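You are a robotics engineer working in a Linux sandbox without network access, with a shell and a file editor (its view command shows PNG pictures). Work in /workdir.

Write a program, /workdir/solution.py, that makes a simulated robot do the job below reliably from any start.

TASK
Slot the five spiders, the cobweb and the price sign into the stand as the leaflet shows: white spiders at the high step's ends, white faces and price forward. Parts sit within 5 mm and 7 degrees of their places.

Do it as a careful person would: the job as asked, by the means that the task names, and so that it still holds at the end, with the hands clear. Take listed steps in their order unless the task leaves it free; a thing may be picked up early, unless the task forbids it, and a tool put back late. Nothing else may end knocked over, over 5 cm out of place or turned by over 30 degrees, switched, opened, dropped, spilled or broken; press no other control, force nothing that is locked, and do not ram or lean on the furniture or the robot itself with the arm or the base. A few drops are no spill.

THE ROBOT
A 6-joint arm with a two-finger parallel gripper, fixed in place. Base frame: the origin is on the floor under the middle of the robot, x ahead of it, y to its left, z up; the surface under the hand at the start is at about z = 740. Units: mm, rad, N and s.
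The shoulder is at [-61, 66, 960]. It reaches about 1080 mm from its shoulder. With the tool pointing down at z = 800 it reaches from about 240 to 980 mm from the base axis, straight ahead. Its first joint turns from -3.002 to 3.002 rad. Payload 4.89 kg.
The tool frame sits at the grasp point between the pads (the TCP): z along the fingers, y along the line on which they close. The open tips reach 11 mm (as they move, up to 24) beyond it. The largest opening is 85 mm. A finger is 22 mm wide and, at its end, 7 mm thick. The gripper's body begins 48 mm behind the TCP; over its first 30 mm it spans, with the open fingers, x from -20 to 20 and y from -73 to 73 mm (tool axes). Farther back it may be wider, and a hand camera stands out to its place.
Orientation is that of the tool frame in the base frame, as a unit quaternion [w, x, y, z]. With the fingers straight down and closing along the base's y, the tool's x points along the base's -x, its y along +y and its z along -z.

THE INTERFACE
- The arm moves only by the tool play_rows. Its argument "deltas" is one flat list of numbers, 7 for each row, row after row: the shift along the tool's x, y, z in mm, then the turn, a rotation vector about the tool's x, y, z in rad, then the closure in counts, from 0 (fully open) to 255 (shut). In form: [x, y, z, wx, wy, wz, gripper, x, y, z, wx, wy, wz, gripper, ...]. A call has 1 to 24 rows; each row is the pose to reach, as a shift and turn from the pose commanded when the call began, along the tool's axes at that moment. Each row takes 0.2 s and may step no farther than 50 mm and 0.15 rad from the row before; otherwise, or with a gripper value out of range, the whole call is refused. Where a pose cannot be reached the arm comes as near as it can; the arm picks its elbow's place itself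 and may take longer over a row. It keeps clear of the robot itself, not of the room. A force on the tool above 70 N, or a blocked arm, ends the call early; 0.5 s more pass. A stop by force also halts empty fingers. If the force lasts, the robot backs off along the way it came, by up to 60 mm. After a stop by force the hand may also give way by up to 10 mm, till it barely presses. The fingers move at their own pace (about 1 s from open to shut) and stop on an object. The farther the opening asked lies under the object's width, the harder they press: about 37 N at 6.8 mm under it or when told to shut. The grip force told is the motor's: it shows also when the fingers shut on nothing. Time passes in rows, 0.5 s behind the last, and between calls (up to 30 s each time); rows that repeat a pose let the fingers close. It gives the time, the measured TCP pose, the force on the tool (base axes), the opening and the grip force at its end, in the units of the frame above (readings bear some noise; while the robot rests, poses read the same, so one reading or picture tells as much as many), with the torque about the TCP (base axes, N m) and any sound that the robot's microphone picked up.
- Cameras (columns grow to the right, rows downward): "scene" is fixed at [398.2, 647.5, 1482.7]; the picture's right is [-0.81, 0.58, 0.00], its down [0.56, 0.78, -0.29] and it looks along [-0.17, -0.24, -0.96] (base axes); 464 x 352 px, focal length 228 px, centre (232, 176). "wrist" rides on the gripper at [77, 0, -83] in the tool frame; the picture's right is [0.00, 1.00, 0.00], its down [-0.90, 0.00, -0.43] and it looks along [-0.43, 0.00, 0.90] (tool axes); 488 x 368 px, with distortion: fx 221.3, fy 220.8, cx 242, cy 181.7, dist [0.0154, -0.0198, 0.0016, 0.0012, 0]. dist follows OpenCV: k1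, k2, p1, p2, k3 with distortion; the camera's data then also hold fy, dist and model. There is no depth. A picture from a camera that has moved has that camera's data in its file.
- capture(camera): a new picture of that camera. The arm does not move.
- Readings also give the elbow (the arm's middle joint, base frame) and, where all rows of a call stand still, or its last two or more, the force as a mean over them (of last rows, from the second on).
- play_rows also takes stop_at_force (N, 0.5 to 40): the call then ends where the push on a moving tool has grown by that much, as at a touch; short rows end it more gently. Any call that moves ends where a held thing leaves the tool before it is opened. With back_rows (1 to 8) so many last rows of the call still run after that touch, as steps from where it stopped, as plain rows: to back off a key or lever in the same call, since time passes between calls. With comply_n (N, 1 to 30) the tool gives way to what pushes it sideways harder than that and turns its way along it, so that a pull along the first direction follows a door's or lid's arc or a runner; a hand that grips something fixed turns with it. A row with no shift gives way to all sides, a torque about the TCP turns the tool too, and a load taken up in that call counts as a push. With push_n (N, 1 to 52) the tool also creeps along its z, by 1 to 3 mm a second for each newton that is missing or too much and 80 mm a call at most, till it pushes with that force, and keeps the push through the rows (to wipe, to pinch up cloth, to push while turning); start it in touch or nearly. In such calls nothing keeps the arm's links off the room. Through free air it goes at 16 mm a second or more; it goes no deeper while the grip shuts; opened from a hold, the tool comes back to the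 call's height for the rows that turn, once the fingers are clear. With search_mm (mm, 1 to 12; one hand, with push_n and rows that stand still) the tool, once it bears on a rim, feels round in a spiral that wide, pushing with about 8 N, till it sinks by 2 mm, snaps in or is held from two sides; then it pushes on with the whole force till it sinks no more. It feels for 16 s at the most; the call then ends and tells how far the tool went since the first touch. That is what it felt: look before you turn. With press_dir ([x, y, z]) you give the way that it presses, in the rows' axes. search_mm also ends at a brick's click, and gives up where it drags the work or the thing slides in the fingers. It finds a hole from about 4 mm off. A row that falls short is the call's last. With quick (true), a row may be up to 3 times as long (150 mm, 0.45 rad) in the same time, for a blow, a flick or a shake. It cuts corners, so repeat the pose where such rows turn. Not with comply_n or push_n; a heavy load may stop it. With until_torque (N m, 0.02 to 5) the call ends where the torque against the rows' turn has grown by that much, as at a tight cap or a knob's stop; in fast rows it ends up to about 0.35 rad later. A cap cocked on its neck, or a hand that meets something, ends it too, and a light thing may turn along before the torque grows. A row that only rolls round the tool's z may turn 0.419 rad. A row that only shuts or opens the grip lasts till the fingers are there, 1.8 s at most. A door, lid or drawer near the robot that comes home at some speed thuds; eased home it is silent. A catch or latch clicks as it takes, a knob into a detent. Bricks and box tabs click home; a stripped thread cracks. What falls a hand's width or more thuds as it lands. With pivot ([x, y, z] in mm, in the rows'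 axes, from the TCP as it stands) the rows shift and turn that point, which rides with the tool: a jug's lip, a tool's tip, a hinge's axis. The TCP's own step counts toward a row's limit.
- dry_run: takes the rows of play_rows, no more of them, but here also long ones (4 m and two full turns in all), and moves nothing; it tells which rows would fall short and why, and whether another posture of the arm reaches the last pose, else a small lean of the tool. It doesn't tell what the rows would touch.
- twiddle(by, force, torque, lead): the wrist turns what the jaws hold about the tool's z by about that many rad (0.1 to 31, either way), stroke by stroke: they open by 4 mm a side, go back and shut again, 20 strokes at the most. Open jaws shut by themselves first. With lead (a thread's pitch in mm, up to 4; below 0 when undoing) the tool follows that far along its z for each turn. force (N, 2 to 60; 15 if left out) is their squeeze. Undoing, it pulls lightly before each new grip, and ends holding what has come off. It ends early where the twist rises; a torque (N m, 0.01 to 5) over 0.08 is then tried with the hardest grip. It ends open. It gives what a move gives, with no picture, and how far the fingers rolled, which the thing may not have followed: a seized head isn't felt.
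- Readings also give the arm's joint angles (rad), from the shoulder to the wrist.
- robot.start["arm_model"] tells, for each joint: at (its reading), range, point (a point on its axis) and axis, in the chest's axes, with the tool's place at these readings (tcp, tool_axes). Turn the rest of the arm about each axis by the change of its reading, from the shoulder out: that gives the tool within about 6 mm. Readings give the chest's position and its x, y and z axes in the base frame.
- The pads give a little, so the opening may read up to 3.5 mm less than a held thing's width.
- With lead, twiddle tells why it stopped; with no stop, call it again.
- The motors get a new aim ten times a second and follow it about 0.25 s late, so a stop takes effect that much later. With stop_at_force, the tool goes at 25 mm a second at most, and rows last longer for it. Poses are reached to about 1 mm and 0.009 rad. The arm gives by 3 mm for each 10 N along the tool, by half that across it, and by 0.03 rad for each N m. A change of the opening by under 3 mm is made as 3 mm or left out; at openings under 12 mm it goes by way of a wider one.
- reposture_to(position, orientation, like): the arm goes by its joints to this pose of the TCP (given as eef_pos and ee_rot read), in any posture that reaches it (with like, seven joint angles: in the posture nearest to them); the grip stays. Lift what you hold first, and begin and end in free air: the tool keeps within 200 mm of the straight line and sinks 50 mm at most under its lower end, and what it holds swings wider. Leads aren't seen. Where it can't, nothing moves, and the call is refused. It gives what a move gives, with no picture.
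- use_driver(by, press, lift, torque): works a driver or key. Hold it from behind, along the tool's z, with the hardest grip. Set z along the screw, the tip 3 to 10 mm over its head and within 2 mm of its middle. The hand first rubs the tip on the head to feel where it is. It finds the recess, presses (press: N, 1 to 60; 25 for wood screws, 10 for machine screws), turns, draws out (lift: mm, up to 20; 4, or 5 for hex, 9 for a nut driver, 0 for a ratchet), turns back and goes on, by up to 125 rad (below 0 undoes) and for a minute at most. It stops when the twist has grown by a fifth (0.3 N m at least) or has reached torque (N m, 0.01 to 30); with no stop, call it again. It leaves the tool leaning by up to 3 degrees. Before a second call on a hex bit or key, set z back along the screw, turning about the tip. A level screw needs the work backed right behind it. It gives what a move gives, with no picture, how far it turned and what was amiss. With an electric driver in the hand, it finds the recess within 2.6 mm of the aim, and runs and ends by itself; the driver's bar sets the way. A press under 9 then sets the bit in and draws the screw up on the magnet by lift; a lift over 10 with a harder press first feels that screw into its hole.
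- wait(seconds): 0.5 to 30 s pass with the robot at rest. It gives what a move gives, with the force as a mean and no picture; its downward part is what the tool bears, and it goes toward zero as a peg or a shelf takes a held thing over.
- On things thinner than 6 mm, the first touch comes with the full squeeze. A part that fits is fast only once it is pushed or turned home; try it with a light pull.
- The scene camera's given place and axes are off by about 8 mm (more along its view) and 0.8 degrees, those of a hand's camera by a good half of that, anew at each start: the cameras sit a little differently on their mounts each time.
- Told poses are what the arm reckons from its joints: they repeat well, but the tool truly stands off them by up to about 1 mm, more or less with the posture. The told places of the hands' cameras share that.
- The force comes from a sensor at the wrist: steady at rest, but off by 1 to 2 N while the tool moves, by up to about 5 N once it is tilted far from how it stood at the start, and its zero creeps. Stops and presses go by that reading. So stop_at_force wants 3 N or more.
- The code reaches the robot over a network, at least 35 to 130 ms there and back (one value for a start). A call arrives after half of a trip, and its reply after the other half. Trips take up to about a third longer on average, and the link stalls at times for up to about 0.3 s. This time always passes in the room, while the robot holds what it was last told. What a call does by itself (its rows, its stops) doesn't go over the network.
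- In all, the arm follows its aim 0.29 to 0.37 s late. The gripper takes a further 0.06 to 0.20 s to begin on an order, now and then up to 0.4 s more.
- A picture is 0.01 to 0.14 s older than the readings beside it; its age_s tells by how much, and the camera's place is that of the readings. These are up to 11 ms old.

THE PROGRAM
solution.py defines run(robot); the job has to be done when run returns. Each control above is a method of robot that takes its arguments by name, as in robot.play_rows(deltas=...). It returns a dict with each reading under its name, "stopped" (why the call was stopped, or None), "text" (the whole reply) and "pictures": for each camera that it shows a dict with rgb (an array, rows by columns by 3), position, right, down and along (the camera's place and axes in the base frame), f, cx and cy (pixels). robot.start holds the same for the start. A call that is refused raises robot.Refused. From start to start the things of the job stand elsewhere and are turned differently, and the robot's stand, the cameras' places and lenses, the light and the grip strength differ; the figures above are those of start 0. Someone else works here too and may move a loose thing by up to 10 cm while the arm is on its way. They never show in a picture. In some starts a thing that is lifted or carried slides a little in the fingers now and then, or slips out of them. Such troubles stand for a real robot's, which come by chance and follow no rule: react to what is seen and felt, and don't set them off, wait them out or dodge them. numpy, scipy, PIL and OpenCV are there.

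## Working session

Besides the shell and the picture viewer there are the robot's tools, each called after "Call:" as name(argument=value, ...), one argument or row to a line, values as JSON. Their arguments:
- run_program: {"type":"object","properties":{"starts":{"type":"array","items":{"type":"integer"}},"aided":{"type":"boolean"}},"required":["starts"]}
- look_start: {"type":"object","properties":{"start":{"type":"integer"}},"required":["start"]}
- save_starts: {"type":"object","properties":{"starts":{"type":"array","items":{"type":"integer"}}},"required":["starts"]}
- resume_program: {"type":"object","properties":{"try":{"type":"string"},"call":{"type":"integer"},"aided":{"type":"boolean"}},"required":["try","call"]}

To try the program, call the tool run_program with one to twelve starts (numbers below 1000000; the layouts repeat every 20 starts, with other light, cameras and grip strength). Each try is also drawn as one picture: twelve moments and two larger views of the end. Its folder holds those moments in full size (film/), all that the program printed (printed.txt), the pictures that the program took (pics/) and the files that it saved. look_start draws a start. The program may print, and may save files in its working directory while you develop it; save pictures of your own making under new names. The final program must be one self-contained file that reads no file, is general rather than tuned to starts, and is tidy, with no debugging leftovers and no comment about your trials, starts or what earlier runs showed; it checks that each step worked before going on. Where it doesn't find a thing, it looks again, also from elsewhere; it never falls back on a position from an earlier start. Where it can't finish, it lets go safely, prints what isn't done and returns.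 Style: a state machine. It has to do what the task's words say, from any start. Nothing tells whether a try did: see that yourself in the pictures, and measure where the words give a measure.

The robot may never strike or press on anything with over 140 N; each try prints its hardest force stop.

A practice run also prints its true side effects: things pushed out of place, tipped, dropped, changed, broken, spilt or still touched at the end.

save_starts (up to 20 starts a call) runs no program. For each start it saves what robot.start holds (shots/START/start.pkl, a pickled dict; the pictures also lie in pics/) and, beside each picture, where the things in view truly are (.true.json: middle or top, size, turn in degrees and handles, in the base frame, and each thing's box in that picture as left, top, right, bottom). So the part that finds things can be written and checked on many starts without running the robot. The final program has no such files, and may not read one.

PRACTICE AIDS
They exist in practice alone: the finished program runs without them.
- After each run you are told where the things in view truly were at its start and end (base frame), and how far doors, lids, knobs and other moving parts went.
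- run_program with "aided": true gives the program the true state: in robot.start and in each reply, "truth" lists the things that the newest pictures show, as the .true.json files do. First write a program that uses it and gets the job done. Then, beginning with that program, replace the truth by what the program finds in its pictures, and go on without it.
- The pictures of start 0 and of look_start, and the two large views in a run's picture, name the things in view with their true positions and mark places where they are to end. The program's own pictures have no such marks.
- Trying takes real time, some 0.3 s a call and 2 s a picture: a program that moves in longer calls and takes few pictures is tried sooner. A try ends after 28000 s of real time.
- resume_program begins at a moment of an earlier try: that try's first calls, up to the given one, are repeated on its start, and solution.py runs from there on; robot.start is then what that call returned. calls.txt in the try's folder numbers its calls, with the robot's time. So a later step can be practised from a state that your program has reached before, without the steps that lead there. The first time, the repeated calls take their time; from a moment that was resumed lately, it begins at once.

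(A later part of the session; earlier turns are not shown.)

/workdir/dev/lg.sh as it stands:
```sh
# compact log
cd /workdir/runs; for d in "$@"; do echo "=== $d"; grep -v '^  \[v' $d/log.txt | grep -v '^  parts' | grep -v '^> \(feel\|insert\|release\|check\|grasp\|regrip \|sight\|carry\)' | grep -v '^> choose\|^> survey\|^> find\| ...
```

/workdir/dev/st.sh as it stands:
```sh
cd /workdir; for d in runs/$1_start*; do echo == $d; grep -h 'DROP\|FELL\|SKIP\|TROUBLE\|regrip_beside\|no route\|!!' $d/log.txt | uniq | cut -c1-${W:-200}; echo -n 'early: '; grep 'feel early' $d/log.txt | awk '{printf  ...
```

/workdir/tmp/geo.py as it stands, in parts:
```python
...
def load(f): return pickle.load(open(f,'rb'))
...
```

```bash
cd /workdir/dev; cat e_parts.py dbg.py
```

```text
# ---------------------------------------------------------------- finding the cut-outs

LIKE_ENOUGH = {"cobweb": 0.45, "brown spider": 0.55, "white spider": 0.55, "price sign": 0.7}


def face_layer(view, kind):
    """The picture as one number that is high on this kind's face."""
    red, _, blue = np.moveaxis(view.rgb, -1, 0)
    return blue if kind == "white spider" else red - blue


def likeness(values, cover):
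    values, cover = values - values.mean(), cover - cover.mean()
    return values @ cover / (np.linalg.norm(cover) * np.sqrt(values @ values + 9 * len(values)))


def right_colour(view, kind, pose):
    points, cover = SHAPES[kind].template(3, 3, 1.5)
    face = apply(pose, points[cover > 0.85 * cover.max()])
    red, blue = (np.median(view.sample(layer, face)) for layer in (view.red, view.blue))
    return {"cobweb": blue < -0.08 and red < 0.45, "white spider": abs(blue) < 0.3 and red < 0.15,
            "brown spider": blue < -0.3 and 0.15 < red < 0.6, "price sign": blue < -0.5 and red < 0.3}[kind]


def fit_part(view, kind, pose, free=(0, 1, 3, 5)):
    """Shifts and turns a cut-out, about these of its six axes, till it fits the picture."""
    layer = face_layer(view, kind)
    scale = np.array([1, 1, 1, 0.015, 0.015, 0.015])
    for blur in (3.0, 1.5):
        points, cover = SHAPES[kind].template(2, 2, blur)
        soft = cv2.GaussianBlur(layer, (0, 0), blur / 3)

        def moved(values):
            six = np.zeros(6)
            six[list(free)] = values
            return pose @ shift(*six[:3]) @ turn((six * scale)[3:])

        def cost(values):
            return 2e-4 * values @ values - likeness(view.sample(soft, apply(moved(values), points)), cover)

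        simplex = np.vstack([np.zeros(len(free)), np.eye(len(free)) * blur / 2])
        best = minimize(cost, simplex[0], method="Nelder-Mead",
                        options={"initial_simplex": simplex, "xatol": 0.03, "fatol": 1e-3})
        pose = moved(best.x)
    return pose, -best.fun


def scan_parts(view, kind, middle, reach, cell=2.5):
    """Slides a cut-out's template over a square round middle. Gives the best poses."""
    points, cover = SHAPES[kind].template(5, 5 if kind == "cobweb" else 7, 3.0)
    cover = (cover - cover.mean()) / np.linalg.norm(cover - cover.mean())
    count, border = 2 * int(reach / cell), int(80 / cell)
    line = (np.arange(count + 2 * border) - count / 2 - border) * cell
    ground = np.stack([*np.meshgrid(line, line, indexing="ij"), np.zeros((len(line),) * 2)], -1) + middle
    layer = cv2.GaussianBlur(face_layer(view, kind), (0, 0), 0.8)
    levels = {z: view.sample(layer, ground + Z * z) for z in set(points[:, 2])}
    squares = {z: level * level for z, level in levels.items()}
    ground = ground[border:-border, border:-border]
    to_eye = view.pose[:3, 3] - ground
    best, best_yaw = np.zeros((2, count, count))
    for yaw in rad(np.arange(0, 360, 4)):
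        facing = -to_eye @ turn(Z * yaw)[:3, 1] > 0.15 * to_eye[..., 2]
        if facing.mean() < 0.05:
            continue
        total, square, match = np.zeros((3, count, count), np.float32)
        steps = np.round(apply(turn(Z * yaw), points)[:, :2] / cell).astype(int) + border
        for (i, j), z, weight in zip(steps, points[:, 2], cover):
            window = np.s_[i:i + count, j:j + count]
            total += levels[z][window]
            square += squares[z][window]
            match += weight * levels[z][window]
        score = facing * match / np.sqrt(np.abs(square - total ** 2 / len(cover)) + 25 * len(cover))
        best_yaw[score > best] = yaw
        best = np.maximum(best, score)
    peaks = np.argwhere((best == cv2.dilate(best, np.ones((11, 11)))) & (best > 0.25))
    peaks = sorted(map(tuple, peaks), key=lambda peak: -best[peak])[:8]
    return [upright(*ground[peak], best_yaw[peak]) for peak in peaks]


def find_parts(view, middle, reach, kinds):
    """The standing cut-outs that a picture shows round middle: score, kind and pose of each."""
    found = []
    for kind in kinds:
        for guess in scan_parts(view, kind, middle, reach):
            pose, score = fit_part(view, kind, guess, (0, 1, 5))
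            if score > LIKE_ENOUGH[kind] and right_colour(view, kind, pose):
                found.append((score, kind, pose))
    return found


def measure_held(view, shape, pose):
    """How far a held cut-out, seen edge-on over purple, lies off a pose, along its x and y.

    It shows as a dark band. The band's far end tells x, its middle line y. None if unclear.
    """
    eye = apply(inv(pose), view.pose[:3, 3])
    side = -np.sign((pose[:3, 0] @ view.pose[:3, 1]))       # the picture's top is at this side

    def bearings(points):
        return np.arctan2(side * (points[:, 0] - eye[0]), eye[2] - points[:, 2])

    rim = shape.rim(0.25)
    end = rim[bearings(rim).argmax()]
    distance = np.hypot(*(end - eye)[::2])
    angles = bearings(rim).max() + np.arange(-22, 22, 0.2) / distance
    ys = np.arange(-10, 10.1, 0.2)
    fan = np.column_stack([eye[0] + side * distance * np.sin(angles), 0 * angles,
                           eye[2] - distance * np.cos(angles)])
    points = apply(pose, fan[:, None] + ys[:, None] * Y)
    blue, purple = view.sample(view.rgb[..., 2], points), view.sample(view.purple, points)
    dark = np.clip(1 - blue / np.maximum(grey_closing(blue, (1, 45), mode="nearest"), 1), 0, 1)
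    column = uniform_filter1d(dark[:90].mean(0), 15).argmax()
    if not 25 <= column < len(ys) - 25:
        return None
    along = dark[:, column - 4:column + 5].mean(1)
    last = np.cumsum(along - 0.3).argmax()
    if not 30 <= last < len(along) - 20:
        return None
    core = blue[last - 15:last + 15, column - 4:column + 5].mean(1)
    inside, outside = core[:5].mean(), core[-5:].mean()
    if inside > 0.6 * outside or purple[last + 14, column] < 0.5:
        return None
    angle = np.interp(last - 15.5 + ((outside - core) / (outside - inside)).sum(), range(len(angles)), angles)
    along_x = side * (side * (eye[0] - rim[:, 0]) + np.tan(angle) * (eye[2] - rim[:, 2])).min()
    weights = np.maximum(dark[last - 25:last - 5, column - 20:column + 21].mean(0) - 0.2, 0)
    across = np.average(ys[column - 20:column + 21], weights=weights)
    return along_x, across




import pickle
_log = []
_n = [0]
def trace(*a):
    if not _log: _log.append(open('log.txt', 'w'))
    np.set_printoptions(suppress=True, precision=2, linewidth=200, legacy='1.25')
    _log[0].write(' '.join(str(x) for x in a) + '\n'); _log[0].flush()
def six(r): return np.r_[r[:3, 3], np.degrees(Rotation.from_matrix(r[:3, :3]).as_rotvec())]
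_T = {}
def picture(self):
    self.follow([self.pose])
    r = self.robot.capture(camera="wrist"); _T['pic'] = r['pictures']['wrist']; _T['truth'] = r.get('truth')
    return _T['pic']
Arm.picture = picture
def keep(job, view):
    _n[0] += 1
    d = dict(pic=_T['pic'], truth=_T['truth'], mount=job.mount, stand=job.stand, tool=job.arm.pose, grip=job.grip, slot=job.slot, placed=dict(job.placed), kind=job.part and job.part.kind, part=job.part and job.part.pose, holding=job.arm.holding, loose=[(p.kind, p.pose) for p in job.loose])
    pickle.dump(d, open('v%03d.pkl' % _n[0], 'wb')); trace('  [v%03d]' % _n[0])
_KIND = {'brown display spider': 'brown spider', 'white display spider': 'white spider', 'cobweb cutout': 'cobweb', 'price sign': 'price sign'}
def truth(job, kind, pose, fresh=False):
    c = [t for t in _T.get('truth') or [] if _KIND.get(t['name']) == kind]
    if not c: return ''
    mid = pose @ shift(z=SHAPES[kind].height / 2 + 0.5)
    t = min(c, key=lambda t: np.linalg.norm(t['centre'] - mid[:3, 3]))
    return 'T %s yaw %.1f tilt %s h %s' % (apply(inv(mid), t['centre']).round(1), np.degrees(wrap(rad(t['yaw']) - yaw_of(pose))), t['tilt'], t['foot_top_z'][1] - t['foot_top_z'][0])


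import base64
def snap(job, state):
    d = {k: v for k, v in job.__dict__.items() if k not in ('robot', 'arm')}
    def plain(v):
        if isinstance(v, Part): return ('PART', id(v), dict((k, x) for k, x in v.__dict__.items() if k != 'shape'))
        if isinstance(v, list): return [plain(x) for x in v]
        return v
    d = {k: plain(v) for k, v in d.items()}
    pickle.dump((d, state.__name__, job.arm.jaws), open('s%03d.pkl' % _calls[0], 'wb'))
    trace('>', state.__name__, job.slot, 't', job.arm.reading['clock'], 'call', _calls[0])
_calls = [0]
class _Counting:
    def __init__(self, robot): self.r = robot
    def __getattr__(self, name):
        v = getattr(self.r, name)
        if name in ('play_rows', 'dry_run', 'capture', 'wait', 'reposture_to'):
            def f(**k):
                _calls[0] += 1
                return v(**k)
            return f
        return v
_RESUME = None
def run(robot):
    job = Job(_Counting(robot))
    if _RESUME:
        _calls[0] = _RESUME[0]
        d, name, job.arm.jaws = pickle.loads(base64.b64decode(_RESUME[1]))
        made = {}
        def live(v):
            if isinstance(v, tuple) and len(v) == 3 and isinstance(v[0], str) and v[0] == 'PART':
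                if v[1] not in made:
                    made[v[1]] = Part(v[2]['kind'], v[2]['pose']); made[v[1]].__dict__.update(v[2])
                return made[v[1]]
            if isinstance(v, list): return [live(x) for x in v]
            return v
        job.__dict__.update({k: live(v) for k, v in d.items()})
        job.arm.reading = robot.wait(seconds=0.5) if 'eef_pos' not in robot.start else robot.start
        job.run(getattr(job, name))
    else:
        job.run()
```

```bash
cd /workdir/dev; cat f_job.py
```

```text
# ---------------------------------------------------------------- the job

# The leaflet's steps: which cut-out goes into which slot.
LEAFLET = (("cobweb", 0), ("brown spider", 1), ("white spider", 2), ("white spider", 3),
           ("brown spider", 4), ("brown spider", 5), ("price sign", 6))
CARRY_TIPS = {"cobweb": 108.0, "brown spider": 38.0, "white spider": 38.0, "price sign": 22.0}
LOW_REST = -59.0        # far enough forward on the low step for the hand to clear the high row
CLUTTER = 135.0         # whatever crosses the table keeps this high above it


def grip_at(x, z, side, tilt=0.0):
    """The tool in a cut-out's frame, its tips at x, z. The camera is on side +1 or -1 of x."""
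    return shift(x, 0, z) @ attitude(np.pi * (side > 0), -tilt) @ shift(z=-TIPS)


def ways_in(kind, slot):
    """The ways to take a cut-out to a slot: carrying grip, places to set it down, last grip.

    It is carried deep in the fingers. Where the hand would then meet what is already in the
    stand, it is stood on a step and taken anew: from the side in front of the cobweb, higher up
    in the low row.
    """
    x, y, z = SLOTS[slot]
    for side in (1, -1):
        carry = grip_at(0, CARRY_TIPS[kind], side)
        beside, low = (x, y - 12, z), (x, LOW_REST, STEPS[0][2])
        if slot == 1:
            for tips, tilt in (((37, 46), 60), ((47, 47), 45)):
                yield carry, [low, beside], grip_at(-side * tips[0], tips[1], side, rad(tilt))
        elif z < STEPS[1][2]:
            yield carry, [low], grip_at(-27 * np.sign(x), 46 if kind == "price sign" else 56, side)
        else:
            yield carry, [beside], carry


class Part:
    def __init__(self, kind, pose, score=1.0):
        self.kind, self.pose, self.score = kind, pose, score
        self.shape = SHAPES[kind]


class Job:
    """A state machine: each state is a method that gives the next state."""

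    def __init__(self, robot):
        self.robot, self.arm = robot, Arm(robot)
        self.mount, self.stand = np.eye(4), None
        self.loose = []         # cut-outs seen standing on the table
        self.placed = {}        # slot number: kind
        self.part = self.slot = self.grip = self.last_grip = None
        self.rests, self.across = [], 0.0
        self.visits = {}
        self.skipped = []

    def run(self, state=None):
        state = state or self.find_stand
        while state:
            try:
                snap(self, state)  #D
                state = state()
            except Dropped as trouble:
                print(f"{state.__name__}: {trouble}")
                trace('DROP', self.part.kind, state.__name__, self.arm.reading['clock'], 'moved', (self.arm.pose @ inv(self.grip) - self.part.pose)[:3, 3])  #D
                state = self.dropped
            except Trouble as trouble:
                print(f"{state.__name__}: {trouble}")
                trace('TROUBLE', trouble)  #D
                state = None
        for kind, slot in LEAFLET:
            if slot not in self.placed:
                print(f"Not done: the {kind} is not in slot {slot + 1}.")

    def limit(self, what, most):
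        key = what, self.slot
        self.visits[key] = self.visits.get(key, 0) + 1
        if self.visits[key] > most:
            raise Trouble(f"too many tries to {what}")

    # ------------------------------------------------------------ getting about

    def look(self):
        view = View(self.arm.picture(), self.mount)
        keep(self, view)  #D
        return view

    def seat_of(self, slot):
        return self.stand @ shift(*SLOTS[slot] - Z * SLOT_DEPTH)

    def obstacles(self):
        """Points on the stand, on the cut-outs, and on the leaflet's side of the stand."""
        known, beyond = [np.zeros((1, 3))], np.zeros((1, 3))
        known += [apply(part.pose, part.shape.rim(15)) for part in self.loose]
        if self.stand is not None:
            known += [apply(self.stand, step_points(0, 15))]
            known += [apply(self.seat_of(slot), SHAPES[kind].rim(15)) for slot, kind in self.placed.items()]
            outward = upright(*self.stand[:3, 3], polar(self.stand[:3, 3])[1])
            depth = max(260, 160 + apply(inv(outward) @ self.stand, step_points(0, 2))[:, 0].max())
            beyond = apply(outward, [[depth - 0.4 * abs(y) - 0.36 * (270 - z), y, z]
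                                     for y in range(-240, 241, 30) for z in range(120, 271, 30)])
        return np.vstack(known), beyond

    def boxes(self):
        """Boxes round the hand and what it holds, with room for that to slide."""
        if not self.arm.holding:
            return HAND
        rim = apply(inv(self.grip), np.vstack([self.part.shape.rim(15), [[0, 0, -15]]]))
        return np.vstack([HAND, np.r_[(rim.max(0) + rim.min(0)) / 2, np.ptp(rim, axis=0) / 2]])

    def route(self, goal):
        """A way up, over and down to goal that is clear and in reach; None if there is none."""
        known, beyond = self.obstacles()
        boxes, start = self.boxes(), self.arm.pose
        step = 12 if self.arm.holding else 40

        def cleared(pose):
            lowest = (apply(pose, boxes[:, :3])[:, 2] - boxes[:, 3:] @ np.abs(pose[2, :3])).min()
            pose = shift(z=max(0, TABLE + CLUTTER - lowest)) @ pose
            while clearance(pose, boxes, known) < 20:
                pose = shift(z=10) @ pose
            return pose

        first, last, swings = cleared(start), cleared(goal), []
        for bow in (0, 70, -70, -150):
            for hump in (0, 40, 80, 130):
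                swing = [within_reach(pose) for pose in line(first, last, 40, bow, hump)]
                if min(clearance(pose, boxes, known) for pose in swing) > 15:
                    nearness = sum(max(0, 30 - clearance(pose, boxes, beyond)) for pose in swing)
                    swings.append((abs(bow) + hump + 3 * nearness, bow, hump))
        for _, bow, hump in sorted(swings)[:6]:
            path = line(start, first, step) + line(first, last, max(step, 20), bow, hump) + line(last, goal, step)
            path = [within_reach(pose) for pose in path[:-1]] + [goal]
            if self.arm.can_follow(path):
                return path
        return None

    def travel(self, *goals):
        """Goes to the first of these poses that can be reached. Tells whether there was one."""
        for goal in goals:
            path = self.route(goal)
            if path:
                self.arm.follow(path)
                return True
        trace('  no route', [g[:3, 3] for g in goals])  #D
        return False

    def view_of(self, target, yaw, back, height):
        """Looks at a point from so far back and above. None if the arm cannot get there."""
        eyes = [apply(upright(*target, yaw), [-back * share, 0, height - lower])
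                for share, lower in ((1, 0), (0.6, 30), (1.4, 30), (0.2, 60))]
        return self.look() if self.travel(*(looking(eye, target, yaw) for eye in eyes)) else None

    # ------------------------------------------------------------ states: finding things

    def find_stand(self):
        self.limit("find the stand", 4)
        scene = View(self.robot.capture(camera="scene")["pictures"]["scene"])
        here = polar(self.arm.pose[:3, 3])[1]
        places = [apply(upright(*ARM_AXIS, TABLE, here + aside), X * 600) for aside in (0, -0.6, 0.6, -1.2, 1.2)]
        hint = spot_stand(scene)
        if hint is not None:
            places.insert(0, hint)
        for place in places:
            view = self.view_of(place, polar(place)[1], 90, 400)
            stand = view and guess_stand(view, TABLE)
            if stand is not None:
                self.stand = stand
                return self.calibrate_camera
        raise Trouble("the stand was not found")

    def calibrate_camera(self):
        ahead, views = polar(self.stand[:3, 3])[1] - 0.25, []
        end = 130 * np.sign(self.stand[:3, 0] @ turn(Z * ahead)[:3, 1])
        for yaw, back, aside, along in ((-2.4, 0, 0, -end), (-0.8, 100, 0, end), (0, 40, 60, 0),
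                                        (0.8, 20, -60, -end), (2.4, 100, 0, end)):
            target = apply(self.stand, [along, 0, 70])
            eyes = [apply(upright(*target, ahead + yaw), [-back - more, aside, 220]) for more in (0, 50, -50, 100)]
            if self.travel(*(looking(eye, target, ahead + yaw) for eye in eyes)):
                views.append(self.look())
        result = views and calibrate(views, self.stand)
        if not result:
            return self.find_stand
        self.mount, self.stand = result
        return self.survey

    def lacking(self):
        """The kinds of which fewer have been seen than are still to be placed."""
        wanted = [kind for kind, slot in LEAFLET if slot not in self.placed and slot not in self.skipped]
        seen = [part.kind for part in self.loose]
        return [kind for kind in SHAPES if seen.count(kind) < wanted.count(kind)]

    def note_parts(self, view, middle):
        """Adds the cut-outs seen round middle. Of two in one place the likelier stays."""
        middle = np.r_[middle[:2], self.stand[2, 3] + RAIL_FLOOR]
        kinds = {kind for kind, slot in LEAFLET if slot not in self.placed and slot not in self.skipped}
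        seen = [Part(kind, pose, score) for score, kind, pose in find_parts(view, middle, 190, sorted(kinds))]
        parts, self.loose = self.loose + seen, []
        for part in sorted(parts, key=lambda part: -part.score - 0.2 * (part.kind == "white spider")):
            x, y, _ = np.abs(apply(inv(self.stand), part.pose[:3, 3]))
            apart = all(np.linalg.norm((part.pose - other.pose)[:2, 3]) > 35 for other in self.loose)
            if apart and (x > HALF_LENGTH + 20 or y > 90):
                self.loose.append(part)
        trace('  parts', [(p.kind[:3], p.pose[:2, 3].round(), round(np.degrees(yaw_of(p.pose))), round(p.score, 2)) for p in self.loose])  #D

    def survey(self):
        self.limit("find the cut-outs", 4)
        self.arm.jaws = OPEN
        bearing = polar(self.stand[:3, 3])[1]
        outward = upright(*self.stand[:3, 3], bearing)
        for out, aside in ((-60, -320), (80, 320), (60, -320), (-20, 320), (-100, -200), (100, 450),
                           (-100, -450), (0, 200), (-200, 300), (-200, -300), (200, -300), (200, 300)):
            if not self.lacking():
                break
            place = apply(outward, [out, aside, 0])
            view = self.view_of(apply(outward, [out + 40, aside, 0]), bearing - 0.15, 200, 380)
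            if view:
                self.note_parts(view, place)
        return self.choose

    def choose(self):
        """Picks the leaflet's next step, a cut-out for it and a way to hold that."""
        todo = [(kind, slot) for kind, slot in LEAFLET if slot not in self.placed and slot not in self.skipped]
        if not todo:
            return self.finish
        kind, self.slot = todo[0]
        parts = [part for part in self.loose if part.kind == kind]
        if not parts:
            return self.survey
        seat = self.seat_of(self.slot)
        _, beyond = self.obstacles()

        def cost(option):
            part, (carry, _, last) = option
            rolls = [wrist_roll(pose) for pose in (part.pose @ carry, seat @ carry, seat @ last)]
            cramped = max(0, 330 - polar(apply(seat @ last, -Z * WRIST_BACK))[0])
            camera_out = abs(apply(shift(*SLOTS[self.slot]) @ last, CAMERA[:3, 3])[0]) > 170
            return (np.linalg.norm((part.pose - seat)[:2, 3]) / 300 + abs(rolls[1] - rolls[0]) / 3
                    + 10 * max(0, np.abs(rolls).max() - 2.7) + cramped / 30 + camera_out
                    + max(0, 40 - clearance(seat @ last, HAND, beyond)) / 10 - 2 * part.score)

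        for part, (carry, rests, last) in sorted(product(parts, ways_in(kind, self.slot)), key=cost):
            if all(self.route(pose) for pose in (part.pose @ carry, self.stand @ shift(*rests[0]) @ last, seat @ last)):
                self.part, self.grip, self.rests, self.last_grip = part, carry, rests, last
                self.carry_grip = carry
                trace('  chose', kind, part.pose[:2, 3], apply(last, Z * TIPS), np.degrees(angles_of(last)), 'roll', np.array([wrist_roll(p) for p in (part.pose @ carry, seat @ carry, seat @ last)]))  #D
                return self.sight
        raise Trouble(f"the arm cannot take a {kind} to its slot")

    # ------------------------------------------------------------ states: fetching

    def sight(self):
        """Looks at the cut-out from close by, just before taking it."""
        self.limit("take the cut-out", 6)
        part = self.part
        self.arm.jaws = AJAR
        height = max(125 - CARRY_TIPS[part.kind], 80)
        if not self.travel(*(part.pose @ shift(0, -front, height) @ self.grip for front in (85, 110, 60))):
            raise Trouble(f"the {part.kind} is out of reach")
        view = self.look()
        pose, score = fit_part(view, part.kind, part.pose)
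        trace('  sight', round(score, 2), six(inv(part.pose) @ pose), truth(self, part.kind, pose))  #D
        if score < 0.35 or not right_colour(view, part.kind, pose):
            self.loose = [other for other in self.loose if np.linalg.norm((other.pose - pose)[:2, 3]) > 200]
            return self.survey
        part.pose = upright(*pose[:3, 3], yaw_of(pose))
        return self.grasp

    def take_hold(self, pose):
        """Shuts the fingers on the cut-out standing at pose, and notes how it then lies in them."""
        self.arm.set_jaws(SHUT)
        grip = inv(pose) @ self.arm.pose
        yaw, tilt, _ = angles_of(grip)
        x, _, z = apply(grip, Z * TIPS)
        self.grip = shift(x, 0, z) @ attitude(np.pi * round(yaw / np.pi), tilt) @ shift(z=-TIPS)
        trace('  hold', self.arm.reading['finger_gap'], self.arm.reading['gripper_force'], six(inv(self.grip) @ grip))  #D
        return self.arm.holding

    def grasp(self):
        arm, goal = self.arm, self.part.pose @ self.grip
        arm.move(shift(z=arm.pose[2, 3] - goal[2, 3]) @ goal)
        if arm.move(goal, 5, stop_at=6) or not self.take_hold(self.part.pose):
            arm.set_jaws(AJAR)
            arm.rise(80)
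            return self.choose
        self.loose.remove(self.part)
        arm.rise(14, 4)
        return self.carry

    def carry(self):
        """Takes the cut-out to above the stand and makes sure where the slot is."""
        self.limit("find the slot", 5)
        x, y, z = SLOTS[self.slot]
        heights = (90, 70) if self.slot == 0 else (185 - z, 150 - z)
        if not self.travel(*(self.stand @ shift(x, min(y - 35, self.rests[0][1]), z + up) @ self.grip for up in heights)):
            raise Trouble("the stand is out of reach")
        view = self.look()
        stand = fit_stand(view, self.stand, self.slot)
        trace('  stand', stand is not None and six(inv(self.stand) @ stand), [k for k, _ in match_slots(view, self.stand, 4)])  #D
        if stand is None:
            raise Trouble("the stand has moved")
        self.stand = stand
        self.arm.move(self.rest() @ shift(z=32) @ self.grip, 25)
        return self.feel

    # ------------------------------------------------------------ states: slotting in

    def rest(self):
        return self.stand @ shift(*self.rests[0])

    def foot(self, place):
        """Where the held cut-out's foot is reckoned to be, seen from a place."""
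        return (inv(place) @ self.arm.pose @ inv(self.grip))[:3, 3]

    def touch_down(self):
        """Lowers the foot onto the step. Gives how much sooner it touched than reckoned."""
        rest = self.rest()
        near = rest @ shift(z=min(4, self.foot(rest)[2])) @ self.grip
        path = line(self.arm.pose, near, 2.5) + line(near, rest @ shift(z=-8) @ self.grip, 1.0)
        if not self.arm.follow(path, stop_at=3):
            raise Trouble("the step was not where it was seen")
        early = self.foot(rest)[2]
        self.grip = shift(z=early) @ self.grip
        return early

    def feel(self, settled=False):
        """Stands the cut-out beside its slot, and finds out how it lies in the fingers."""
        self.limit("set the cut-out down", 14)
        early = self.touch_down()
        off = measure_held(self.look(), self.part.shape, self.arm.pose @ inv(self.grip))
        trace('  feel early', early.round(2), 'band', np.array(off), 'tips', apply(self.grip, Z * TIPS), truth(self, self.part.kind, self.arm.pose @ inv(self.grip)))  #D
        along, across = off or (0.0, 0.0)
        self.grip = shift(-along) @ self.grip
        self.across = across
        slid = abs(early) > 1.5 or (abs(along) > 1.5 and not settled)
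        astray = np.linalg.norm((self.grip - self.last_grip)[:3, 3]) > 3.5
        if slid or astray:
            upright_room = self.slot != 1 or len(self.rests) > 1
            self.next_grip = self.carry_grip if slid and upright_room else self.last_grip
            return self.regrip
        if len(self.rests) == 1:
            return self.insert
        self.rests = self.rests[1:]
        above = self.rest() @ shift(z=12) @ self.grip
        self.arm.rise(above[2, 3] - self.arm.pose[2, 3], 20)
        self.arm.move(above, 20)
        return self.feel

    def regrip(self):
        """Lets the cut-out stand straight between loose fingers, and takes it anew."""
        arm, rest = self.arm, self.rest()
        x, y, _ = self.foot(rest)
        standing = rest @ shift(x, y)
        arm.set_jaws(LOOSE)
        arm.follow([pose @ shift(z=-TIPS) for pose in
                    line(arm.pose @ shift(z=TIPS), standing @ self.next_grip @ shift(z=TIPS), 6)])
        if not self.take_hold(standing):
            raise Dropped("it slipped out of the fingers")
        arm.rise(3)
        return self.feel_again

    def feel_again(self):
        return self.feel(settled=True)

    def insert(self):
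        """Probes for the slot with light touches, each where the earlier ones make it likeliest."""
        arm, mouth = self.arm, self.stand @ shift(*SLOTS[self.slot])
        x, y = np.meshgrid(*[np.arange(-5, 5.1, 0.2)] * 2, indexing="ij")
        spread = (x / 1.3) ** 2 + y ** 2
        belief = np.exp(-spread / 0.8) + 0.02 * np.exp(-spread / 8)
        arm.rise(3)
        for _ in range(8):
            best = uniform_filter(belief, 8).argmax()
            aim = mouth @ shift(x.flat[best], y.flat[best])
            for _ in range(3):
                arm.move(aim @ shift(z=2.5) @ self.grip, 6)
                if np.abs(self.foot(aim)[:2]).max() < 0.45:
                    break
            free = arm.force
            arm.move(aim @ shift(z=-4) @ self.grip, 1.0, stop_at=3)
            trace('  peck', apply(inv(mouth), aim[:3, 3])[:2], self.foot(mouth), (arm.force - free) @ mouth[:3, :3])  #D
            if self.foot(mouth)[2] < -0.5:
                arm.move(aim @ shift(z=-SLOT_DEPTH - 2) @ self.grip, 1.0, stop_at=7)
                trace('  push', self.foot(mouth), (arm.force - free) @ mouth[:3, :3])  #D
            foot = self.foot(mouth)
            if foot[2] < 1.5 - SLOT_DEPTH:
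                return self.release
            miss = np.maximum(np.abs(x - foot[0]), np.abs(y - foot[1]))
            if foot[2] < -0.5:      # caught on the slot's chamfer, which pushes toward the middle
                push = (arm.force - free) @ mouth[:3, :3]
                toward = ramp((x - foot[0]) * push[0] + (y - foot[1]) * push[1], -0.4, 0.4)
                belief *= 0.05 + ramp(miss, 2.2, 1.5) * ramp(miss, 0.2, 0.8) * toward
            else:
                belief *= 0.1 + ramp(miss, 0.7, 1.3)
            arm.rise(3 - foot[2])
            if foot[2] > 1:
                break
        return self.regrip_beside

    def regrip_beside(self):
        self.limit("slot the cut-out in", 4)
        self.arm.move(self.rest() @ shift(z=max(3, self.foot(self.rest())[2])) @ self.grip, 6)
        self.touch_down()
        self.next_grip = self.last_grip
        return self.regrip

    def release(self):
        self.arm.set_jaws(LOOSE)
        self.placed[self.slot] = self.part.kind
        trace('  released F', np.array(self.arm.reading['wrist_force']) @ self.stand[:3, :3])  #D
        self.arm.rise(self.part.shape.height + 15 - apply(self.grip, Z * TIPS)[2], 8)
        return self.check

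    def seated(self, view, slot):
        """Whether a picture shows the slot's cut-out in its place."""
        seat, kind = self.seat_of(slot), self.placed[slot]
        pose, score = fit_part(view, kind, seat, (0, 2, 3, 4))
        off = inv(seat) @ pose
        trace('  seated', slot, round(score, 2), six(off), truth(self, kind, seat))  #D
        return score > 0.4 and np.linalg.norm(off[:3, 3]) < 3.5 and off[2, 2] > np.cos(rad(5))

    def check(self):
        seat = self.seat_of(self.slot)
        self.arm.jaws = AJAR
        tips = max(self.part.shape.height + 30, 185 - SLOTS[self.slot, 2])
        self.travel(*sorted((seat @ shift(y=-70) @ grip_at(0, tips, side) for side in (1, -1)),
                            key=lambda pose: abs(wrist_roll(pose) - wrist_roll(self.arm.pose))))
        if not self.seated(self.look(), self.slot):
            print(f"the {self.part.kind} is not seated")
        return self.choose

    def dropped(self):
        self.arm.jaws = OPEN
        place = self.part.pose[:3, 3]
        for yaw in (0, 1.2):
            view = self.view_of(place, polar(place)[1] + yaw - 0.2, 140, 330)
            trace('  FELL', [(t['centre'], t['yaw'], t['tilt'], t['foot_top_z']) for t in _T['truth'] if _KIND.get(t['name']) == self.part.kind and (t['tilt'] not in range(86, 95) or np.linalg.norm(t['centre'][:2] - place[:2]) < 20)], 'from', place, np.degrees(yaw_of(self.part.pose)))
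            self.note_parts(view, place)
        if self.part.kind in self.lacking():
            self.skipped.append(self.slot); trace('SKIP')
        return self.choose

    def finish(self):
        self.arm.rise(40)
        trace('END', [(k, truth(self, kind, self.seat_of(k), True)) for k, kind in self.placed.items()])  #D
        return None


def run(robot):
    Job(robot).run()
```

```bash
cd /workdir; ls runs | tail -30; ls runs/022_start2 | head -20; cat dev/t_score2.py; cat dev/load.py; cat tmp/show.py
```

```text
009_start6
009_start7
009_start8
009_start9
010_start0
011_start0
012_start0
013_start0
014_start1
015_start1
016_start1
017_start1
018_start1
019_start0
019_start1
020_start0
020_start2
020_start3
020_start6
021_start10
021_start11
021_start13
021_start16
021_start2
021_start9
022_start10
022_start2
022_start3
022_start6
023_start11
calls.txt
film
film.png
log.txt
pics
printed.txt
s000.pkl
s005.pkl
s026.pkl
s046.pkl
s049.pkl
s053.pkl
s057.pkl
s063.pkl
s067.pkl
s071.pkl
s073.pkl
s077.pkl
s080.pkl
s084.pkl
exec(open('load.py').read())
C=pickle.load(open('cases.pkl','rb'))
def edges(shape,spacing=2.0):
    soft=cv2.GaussianBlur(np.float32(shape.mask),(0,0),3)
    cs,_=cv2.findContours(shape.mask,cv2.RETR_LIST,cv2.CHAIN_APPROX_NONE)
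    P=[];T=[]
    for c in cs:
        c=c[:,0].astype(float); i=np.arange(0,len(c),int(spacing*4)); t=c[(i+4)%len(c)]-c[i-4]
        P.append(c[i]/4+[shape.LEFT,shape.BOTTOM]); T.append(t/np.linalg.norm(t,axis=1)[:,None])
    P=np.vstack(P);T=np.vstack(T); k=P[:,1]>11
    return np.insert(P[k],1,-1.5,1),np.insert(T[k],1,0,1)
ED={k:edges(s) for k,s in SHAPES.items()}
def tensor(view):
    g=cv2.GaussianBlur(np.log(view.rgb+12),(0,0),0.8)
    gx,gy=cv2.Scharr(g,-1,1,0)/32,cv2.Scharr(g,-1,0,1)/32
    a,b,c=(gx*gx).sum(2),(gy*gy).sum(2),(gx*gy).sum(2)
    n=a+b+0.003
    return (a-b)/n,2*c/n
def escore(view,tn,kind,pose):
    P,T=ED[kind]; u=view.project(apply(pose,P)); d=view.project(apply(pose,P+T))-u
    w=np.linalg.norm(d,axis=1); d/=w[:,None]
    c,s=d[:,1]**2-d[:,0]**2,-2*d[:,0]*d[:,1]
    A,B=(map_coordinates(x,[u[:,1],u[:,0]],order=1) for x in tn)
    al=A*c+B*s; m=np.hypot(A,B)
    return np.average(np.maximum(al,0)**2/np.maximum(m,1e-3),weights=w)
def fit(f,pose,free,sizes=(1.5,)):
    scale=np.array([1,1,1,.015,.015,.015])
    def moved(v):
        s=np.zeros(6); s[list(free)]=v; return pose@shift(*s[:3])@turn((s*scale)[3:])
    for size in sizes:
        sx=np.vstack([np.zeros(len(free)),np.eye(len(free))*size])
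        b=minimize(lambda v:2e-4*v@v-f(moved(v)),sx[0],method='Nelder-Mead',options=dict(initial_simplex=sx,xatol=.03,fatol=1e-3)); pose=moved(b.x)
    return pose,-b.fun
def adaptive(view,kind,pose):
    points,cover=SHAPES[kind].template(2,2,1.5)
    face=apply(pose,points[cover>0.85*cover.max()])
    Ls=[view.red/0.12,view.blue/0.15,np.log(view.light)/0.7]
    d=sum((l-np.median(view.sample(l,face)))**2 for l in Ls)
    return 100/(1+d)
def nscore(view,layer,kind,pose):
    points,cover=SHAPES[kind].template(2,2,1.5)
    return likeness(view.sample(layer,apply(pose,points)),cover)
if __name__=='__main__':
  R={}
  for tag,kind,pic,mount,pose,tc,name in C[::2]:
    v=View(pic,mount); tn=tensor(v); free=(0,1,3,5) if tag=='sight' else (0,2,3,4)
    row=[]
    for meth in 'oea':
        def go(p):
            if meth=='o': return fit_part(v,kind,p,free)
            if meth=='e': return fit(lambda q:escore(v,tn,kind,q),p,free,(2,1))
            lay=adaptive(v,kind,p); return fit(lambda q:nscore(v,lay,kind,q),p,free,(2,1))
        p,s=go(pose); e=apply(inv(p@shift(z=SHAPES[kind].height/2+.5)),tc)
        dec=max(s2 for p2,s2 in (go(pose@shift(*o)) for o in ((30,0,0),(-45,0,0),(0,-25,0),(10,25,0))) if np.linalg.norm((p2-p)[:3,3])>8 or 1)
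        R.setdefault((tag,kind,meth),[]).append([s,dec,*e])
  for k in sorted(R):
    a=np.array(R[k]); print(k,len(a),'score min/med',a[:,0].min().round(2),np.median(a[:,0]).round(2),'decoy med/max',np.median(a[:,1]).round(2),a[:,1].max().round(2),'err mean',a[:,2:].mean(0).round(1),'max',abs(a[:,2:]).max(0).round(1))
import pickle,time,sys,json,glob
exec(''.join(open(f).read() for f in ['a_base.py','b_arm.py','c_shapes.py','d_view.py','e_parts.py','f_job.py']))
trace=print
np.set_printoptions(suppress=True,precision=2,linewidth=200)
L=lambda s,n: pickle.load(open(f'../runs/009_start{s}/{n}.pkl','rb'))
KIND={'brown display spider':'brown spider','white display spider':'white spider','cobweb cutout':'cobweb','price sign':'price sign'}
def tpose(t,z=753): return upright(*t['centre'][:2], z, rad(t['yaw']))
def six(r): return np.r_[r[:3, 3], np.degrees(Rotation.from_matrix(r[:3, :3]).as_rotvec())]
def rect(v,P,xr=(-75,75),zr=(-5,110),res=0.25,y=-1.5):
    xs,zs=np.meshgrid(np.arange(*xr,res),np.arange(zr[1],zr[0],-res))
    uv=v.project(apply(P,np.stack([xs,0*xs+y,zs],-1))).astype(np.float32)
    return cv2.remap(np.clip(v.rgb-8,0,255).astype(np.uint8),uv[...,0],uv[...,1],cv2.INTER_CUBIC)
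def overlay(im,shape,xr=(-75,75),zr=(-5,110),res=0.25):
    im=np.ascontiguousarray(im); cs,_=cv2.findContours(shape.mask,cv2.RETR_LIST,cv2.CHAIN_APPROX_NONE)
    for c in cs:
        p=c[:,0]/4+[shape.LEFT,shape.BOTTOM]; q=np.column_stack([(p[:,0]-xr[0])/res,(zr[1]-p[:,1])/res])
        cv2.polylines(im,[np.int32(np.round(q))],True,(0,255,255),1)
    return im
import sys,pickle,cv2,numpy as np
def load(f): return pickle.load(open(f,'rb'))
def mont(files,out,scale=2,cols=2):
    ims=[]
    for f in files:
        im=load(f)['pic']['rgb'][:,:,::-1] if f.endswith('pkl') else cv2.imread(f)
        im=cv2.resize(im,None,fx=scale,fy=scale,interpolation=cv2.INTER_CUBIC); cv2.putText(im,f.split('/')[-1],(5,20),0,0.6,(0,255,255),1); ims.append(im)
    H=max(i.shape[0] for i in ims); W=max(i.shape[1] for i in ims)
    ims=[cv2.copyMakeBorder(i,0,H-i.shape[0],0,W-i.shape[1],0) for i in ims]
    while len(ims)%cols: ims.append(np.zeros_like(ims[0]))
    cv2.imwrite(out,np.vstack([np.hstack(ims[i:i+cols]) for i in range(0,len(ims),cols)]))
if __name__=='__main__': mont(sys.argv[4:],sys.argv[1],float(sys.argv[2]),int(sys.argv[3]))
```

View /workdir/start0/pics/000_scene.png

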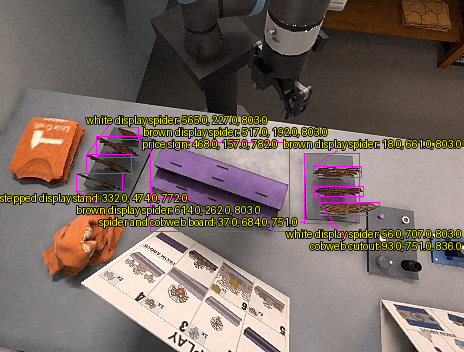

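View /workdir/runs/022_start2/film.png

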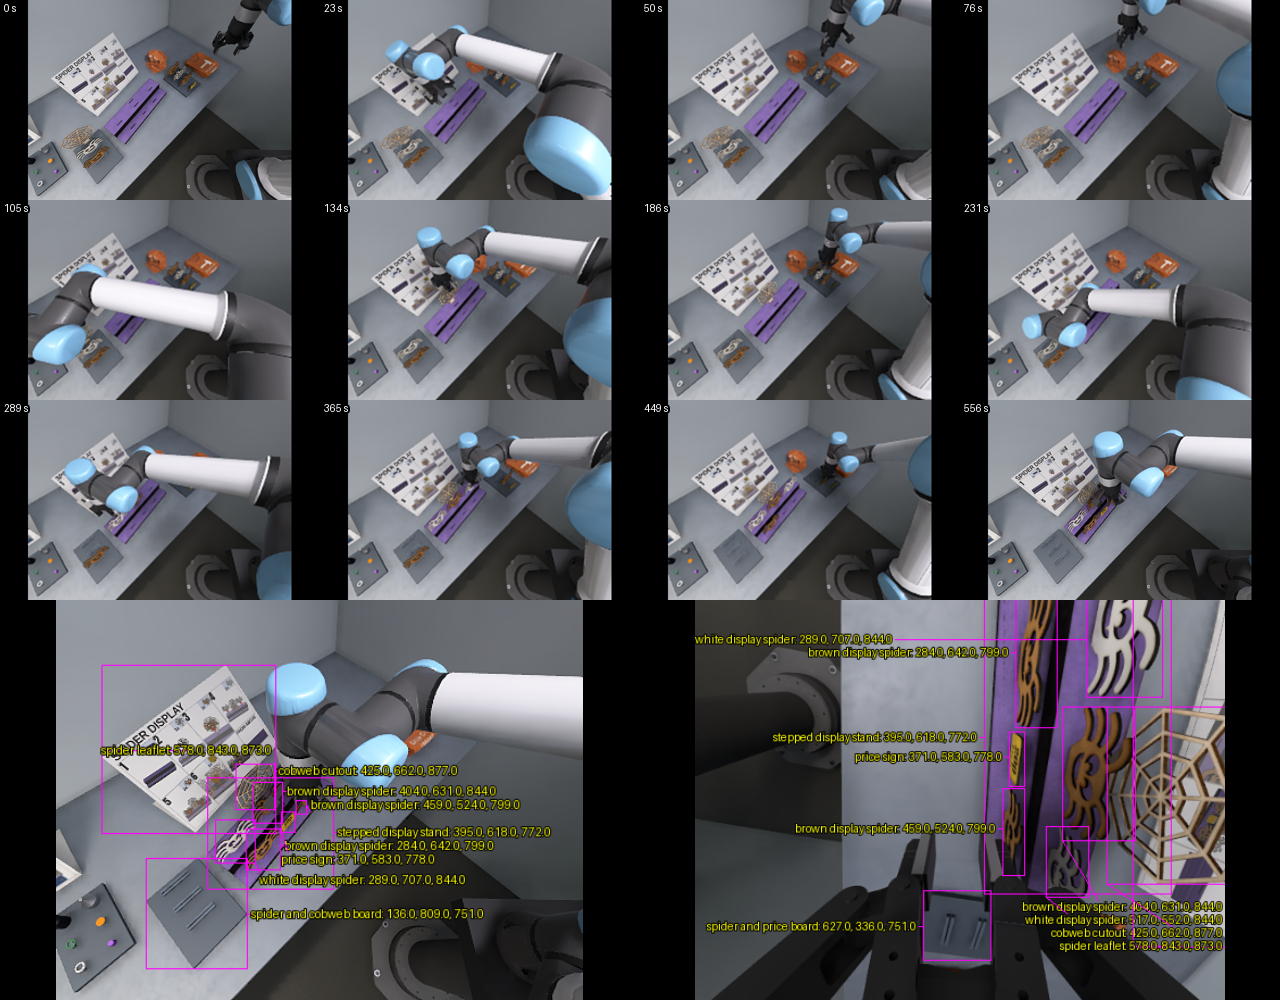

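```bash
cd /workdir; W=200 sh dev/lg.sh 022_start2; sh dev/st.sh 022
```

```text
=== 022_start2
cal 5 28 0.15 [0.7907418759804988, -0.7597174664610451, -9.119008382527447, 0.009771957818279123, -0.0007652996514030545, -0.003457930111886122, 395.561061183826, 617.3294656768584, 740.6892387371987,
 chose cobweb [195. 873.62] [ 0. 0. 108.] [180. -0. 0.] roll [-1.15 -1.66 -1.66]
 sight 0.48 [-0.03 2.73 -0.01 1.49 -0. -0.15] T [-1. -1. -0.6] yaw -0.2 tilt 92 h 165.0
 stand [0.36 0.23 0. 0. 0. 0. ] [3, 5, 6, 0, 4]
 feel early 0.09 band [-0.76 -0.58] tips [ -0.24 0. 108.01] T [-1.4 0. -0.7] yaw 0.1 
 peck [0. 0.] [-0.61 -0.28 -3.7 ] [-1.34 1.27 0.6 ]
 push [ -0.61 0.26 -10.2 ] [-0.87 0.74 4.2 ]
 seated 0 0.59 [ 0.44 -0. 0.77 -0.71 -0.2 0. ] T [-0.8 1. -0.9] yaw 0.1 tilt 89 h 165.0
 chose brown spider [116.99 785.15] [-47. 0. 47.] [180. -45. 0.] roll [-1.09 -1.66 -1.25]
 sight 0.95 [-0.81 -0.06 -0. 0.01 0. -0.14] T [-0.5 0.1 -0.2] yaw -0.4 
DROP brown spider carry 162.6 moved [-0.1 -0.1 73.6]
> dropped 1 t 162.6 call 90
 FELL [([117.0, 787.0, 803.0], -42.0, 88, [753.0, 852.0])] from [116.34 785.64 753.69] -41.61163829483649
 FELL [([117.0, 787.0, 803.0], -42.0, 88, [753.0, 852.0])] from [116.34 785.64 753.69] -41.61163829483649
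 chose brown spider [690.46 398.28] [-47. 0. 47.] [180. -45. 0.] roll [-1.98 -1.66 -1.25]
 sight 0.93 [-0.91 0.06 0. -0.04 -0. -0.07] T [ 0.1 0.1 -0.2] yaw -0.2 
 stand [-0.07 0.1 0. 0. 0. 0.02] [5, 6, 1, 2]
 feel early 0.5 band [ 0.47 -0.31] tips [ 0.24 0. 38.01] T [ 0.3 -0. -0.2] yaw -0.6 
 feel early -0.41 band [ 0.74 -0.01] tips [-47.7 0. 47.05] T [-1.4 0.6 -0.2] yaw 0.3 
 feel early 0.04 band [-0.48 -0.56] tips [-48.43 0. 47.09] T [-1.7 -0.5 -0.2] yaw 0.3 
 peck [-0. 0.] [-0.27 -0.02 -4.5 ] [0.25 0.53 0.1 ]
 push [ -0.35 -0.12 -10.04] [-0.28 0.05 4. ]
 seated 1 0.89 [-0.63 -0. -0.06 -0.13 0.09 -0. ] T [-1.2 0.6 -0.4] yaw 0.1 
 chose white spider [156.12 829.91] [ 0. 0. 38.] [180. -0. 0.] roll [-1.12 -1.47 -1.47]
 sight 0.58 [ 0.06 0.84 0. 0.99 -0. -0.05] T [-0.9 0.7 -0.2] yaw -0.4 
 stand [ 0.02 -0.26 0. 0. 0. -0.04] [6, 4, 2]
 feel early 30.61 band [-0.37 0.2 ] tips [ 0.49 0. 67.82] T [-0.8 0.4 -0.2] yaw 0.2 tilt 91 h 100.0
 feel early 0.2 band [-0.1 -0.27] tips [-0.03 0. 38.21] T [-0.9 -0.6 -0.2] yaw 0.2 
 peck [0. 0.] [-0.6 0.18 -3.3 ] [-0.85 1.6 1.4 ]
 push [ -0.6 0.11 -10. ] [-1.99 2.4 4.3 ]
 seated 2 0.72 [-1.1 -0. -0.68 0.16 0.27 -0. ] T [-1.2 0.6 -0.4] yaw 0.2 
 chose white spider [647.96 355.6 ] [ 0. 0. 38.] [-0. -0. 0.] roll [1.13 1.29 1.29]
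 sight 0.82 [-0.65 0.43 0. 0.1 0. -0.11] T [-1. -0. -0.2] yaw -0.1 
DROP white spider carry 313.7 moved [-16.71 18.4 140.3 ]
> dropped 3 t 313.7 call 191
 FELL [([646.0, 356.0, 803.0], -45.0, 92, [753.0, 852.0])] from [647.8 356.37 753.69] -44.87170781758959
 FELL [([646.0, 356.0, 803.0], -45.0, 92, [753.0, 852.0])] from [647.8 356.37 753.69] -44.87170781758959
 chose white spider [646.04 355.01] [ 0. 0. 38.] [-0. -0. 0.] roll [1.13 1.29 1.29]
 sight 0.83 [-0.25 2.3 0. 1.81 0. -0. ] T [-0.5 -0.1 -0.2] yaw -0.1 tilt 92 h 99.0
 stand [-0.24 0.13 0. 0. 0. 0.03] [6, 5, 3]
 feel early 0.0 band [ 0.31 -0.07] tips [ 0.55 0. 37.31] T [-0.6 -0.3 -0.2] yaw 0.2 
 peck [-0. 0.] [ 0.39 -0.09 -2.2 ] [-0.09 1.03 -0.6 ]
 push [ 0.03 0.1 -10.1 ] [2.82 1.55 2.3 ]
 seated 3 0.68 [-0.19 0. -1.12 -0.3 0.36 0. ] T [-0.5 0.2 -0.4] yaw 0.1 
 chose brown spider [117.86 786.64] [27. 0. 56.] [180. -0. 0.] roll [-1.09 -1.51 -1.55]
 sight 0.96 [-0.86 -1.68 0. -1.78 -0. -0.1 ] T [-0. -0.2 -0.2] yaw -0.4 tilt 88 h 99.0
 stand [ 0.56 -0.21 0. 0. 0. 0. ] [6, 4]
 feel early 0.1 band [-0.09 -0.58] tips [ 0.22 0. 38.01] T [-0.8 0.4 -0.2] yaw 0.3 
 feel early 0.1 band [-0.35 -0.09] tips [27.49 0. 55.61] T [-0.8 0.5 -0.2] yaw -0.1 
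 peck [0. 0.] [-0.64 0.29 -1.38] [-0.03 0.94 0.2 ]
 push [ 0.47 -0.18 -10.21] [-2.7 1.67 2.5 ]
 seated 4 0.85 [ 0.11 0. 2.13 0.11 -0.13 0. ] T [-1.8 0. -0.4] yaw 0.1 
 chose brown spider [605.63 313.45] [-27. 0. 56.] [180. -0. 0.] roll [-2.05 -1.83 -1.79]
 sight 0.94 [-0.49 0.15 -0. 0. 0. -0.04] T [-0.4 -0.2 -0.2] yaw -0.2 
 stand [-0.34 0.04 0. 0. 0. -0.02] [5, 6]
 feel early 7.2 band [-0.09 -0.17] tips [ 0.36 0. 45.11] T [-0.2 0.1 -0.2] yaw -0.2 
 feel early 0.1 band [ 0.57 -0.24] tips [-0.1 0. 38.21] T [-0.2 0.3 -0.2] yaw 0.3 
 feel early -0.1 band [-0.59 -0.24] tips [-27.14 0. 55.91] T [-1.3 0.3 -0.2] yaw 0.3 
 peck [-0. 0.] [-0.24 0.18 -4.35] [0.6 1.25 0.2 ]
 push [-0.32 0.49 -9.98] [ 1. -0.41 3.9 ]
 seated 5 0.85 [ 0.1 -0. 0.21 -0.03 -0.11 -0. ] T [-0.4 0.5 -0.4] yaw 0.1 
 chose price sign [564.2 270.66] [ 0. 0. 46.] [-0. -0. 0.] roll [1.06 1.47 1.47]
 sight 0.87 [-0.85 -0.5 -0. -0.82 0. 0.45] T [-0.9 0.2 -0.7] yaw 0.4 
 stand [-0.57 -0.07 0. 0. 0. -0.1 ] [6]
 feel early 0.2 band [0.37 0.03] tips [ 0.08 0. 22.11] T [-1.1 -0.3 -0.7] yaw 0.2 
 feel early 0.0 band [-0.13 0.2 ] tips [-0.54 0. 46.21] T [-1.3 -0.4 -0.7] yaw 0.2 tilt 89 h 58.0
 peck [0. 0.] [ 0.71 0.26 -3.5 ] [1.41 0.6 0.1 ]
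 push [ 0.4 -0.11 -10. ] [2.7 1.72 3.4 ]
 seated 6 0.9 [ 0.16 0. 1.59 -0.46 -0.87 0. ] T [-0.7 0.1 -0.9] yaw -0.8 
> finish 6 t 554.5 call 352
END [(0, 'T [-0.5 -0.2 -0.9] yaw 0.2 '), (1, 'T [-0.4 2.4 -0.4] yaw 0.2 tilt 88 h 98.0'), (2, 'T [-0.7 0.5 -0.4] yaw 0.2 tilt 90 h 99.0'), (3, 'T [-0.2 0.7 -0.4] yaw 0.2 tilt 90 h 99.0'), (4, 'T [-0.8
== runs/022_start10
early: -0 14 0 -0 -0 -0 5 0 6 0 0 0 -0 14 -0 0 picks 7 pecks 9 placed 7
== runs/022_start2
DROP brown spider carry 162.6 moved [-0.1 -0.1 73.6]
  FELL [([117.0, 787.0, 803.0], -42.0, 88, [753.0, 852.0])] from [116.34 785.64 753.69] -41.61163829483649
DROP white spider carry 313.7 moved [-16.71  18.4  140.3 ]
  FELL [([646.0, 356.0, 803.0], -45.0, 92, [753.0, 852.0])] from [647.8  356.37 753.69] -44.87170781758959
early: 0 0 -0 0 31 0 0 0 0 7 0 -0 0 0 picks 9 pecks 7 placed 7
== runs/022_start3
DROP brown spider carry 289.3 moved [ 0.6   0.29 71.  ]
  FELL [([526.0, 150.0, 803.0], -42.0, 90, [753.0, 852.0])] from [526.04 148.34 752.67] -42.00273194026296
> regrip_beside 5 t 442.3 call 317
early: 0 3 -0 -0 0 0 0 6 -0 0 7 -0 0 0 0 0 picks 8 pecks 15 placed 7
== runs/022_start6
early: 33 0 -0 0 -0 0 0 -0 0 5 0 -0 0 0 picks 7 pecks 7 placed 7
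```

```bash
cd /workdir/dev; cat t_sim.py; python - <<'E'
exec(open('load.py').read())
Y_=pickle.load(open('lay.pkl','rb'))
print(type(Y_), list(Y_[0].keys()) if isinstance(Y_[0],dict) else Y_[0][:2])
E
```

```text
exec(open('load.py').read())
rng=np.random.default_rng(0)
def proj(cam,P):
    l=apply(inv(cam),P); return l[:,:2]/l[:,2:]*221
def trial(design,syaw):
    stand=upright(400,400,740,syaw); ahead=0.55
    mount=shift(*rng.normal(0,[2,2,5]))@turn(rng.normal(0,0.007,3))
    sysoff=rng.normal(0,[0.4,0.1,0],(7,3))
    obs=[]
    for yaw,back,aside,tx,h in design:
        tg=apply(stand,[tx,0,70]); eye=apply(upright(*tg,ahead+yaw),[-back,aside,h])
        tool=looking(eye,tg,ahead+yaw); told=tool@CAMERA
        true=shift(*rng.normal(0,0.25,3))@tool@turn(rng.normal(0,0.0007,3))@CAMERA@mount
        uv=proj(true,apply(stand,SLOTS+sysoff))+rng.normal(0,0.12,(7,2))
        ok=(abs(uv[:,0])<230)&(uv[:,1]>-170)&(uv[:,1]<50)&(rng.random(7)>0.1)
        obs.append((told,ok,uv))
    def err(v):
        m=shift(*v[:3])@turn(v[3:6]); P=apply(upright(*v[6:]),SLOTS)
        return np.r_[np.concatenate([(proj(t@m,P)-uv)[ok].ravel() for t,ok,uv in obs]),v[:3]/30,v[3:6]*10,(v[8]-740)/30]
    v=least_squares(err,np.r_[np.zeros(6),400,400,740,syaw],x_scale='jac').x
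    m=shift(*v[:3])@turn(v[3:6])
    # error of a point under the TCP
    p=apply(inv(CAMERA@mount),[0,0,210]); e=apply(CAMERA@m,p)-[0,0,210]; e=e-(apply(CAMERA@m,p)-(CAMERA@m)[:3,3])*e[2]/293
    return np.degrees(v[9]-syaw),v[8]-740,e[0],e[1],sum(o[1].sum() for o in obs)
D={'now':[(-2.4,0,0,0,220),(-0.8,100,0,0,220),(0,40,60,0,220),(0.8,20,-60,0,220),(2.4,100,0,0,220)],
'ends':[(-2.4,0,0,-130,220),(-0.8,100,0,130,220),(0,40,60,0,220),(0.8,20,-60,-130,220),(2.4,100,0,130,220)],
'ends2':[(-2.4,20,0,-130,220),(-1.6,100,0,130,200),(-0.8,100,0,-130,200),(0.8,20,0,130,220),(1.6,100,0,-130,200),(2.4,100,0,130,220)],
'ends3':[(-2.4,20,0,-100,220),(-1.6,100,0,100,200),(-0.8,100,0,-100,200),(0.8,20,0,100,220),(1.6,100,0,-100,200),(2.4,100,0,100,220)],
'ends4':[(-2.4,20,0,-130,240),(-1.6,110,0,130,170),(-0.8,110,0,-130,240),(0.8,20,0,130,170),(1.6,110,0,-130,170),(2.4,110,0,130,240)],
}
for k,d in D.items():
    r=np.array([trial(d,rng.uniform(-3,3)) for _ in range(60)]); print(k,np.sqrt((r**2).mean(0)))
<class 'dict'> [{'name': 'stepped display stand', 'centre': [332.0, 474.0, 772.0], 'size': [410.0, 140.0, 64.0], 'yaw': 124.0, 'tilt': 0, 'foot_top_z': [740.0, 804.0]}, {'name': 'brown display spider', 'centre': [18.0, 661.0, 803.0], 'size': [128.0, 98.0, 3.0], 'yaw': -40.0, 'tilt': 90, 'foot_top_z': [753.0, 852.0]}]
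```

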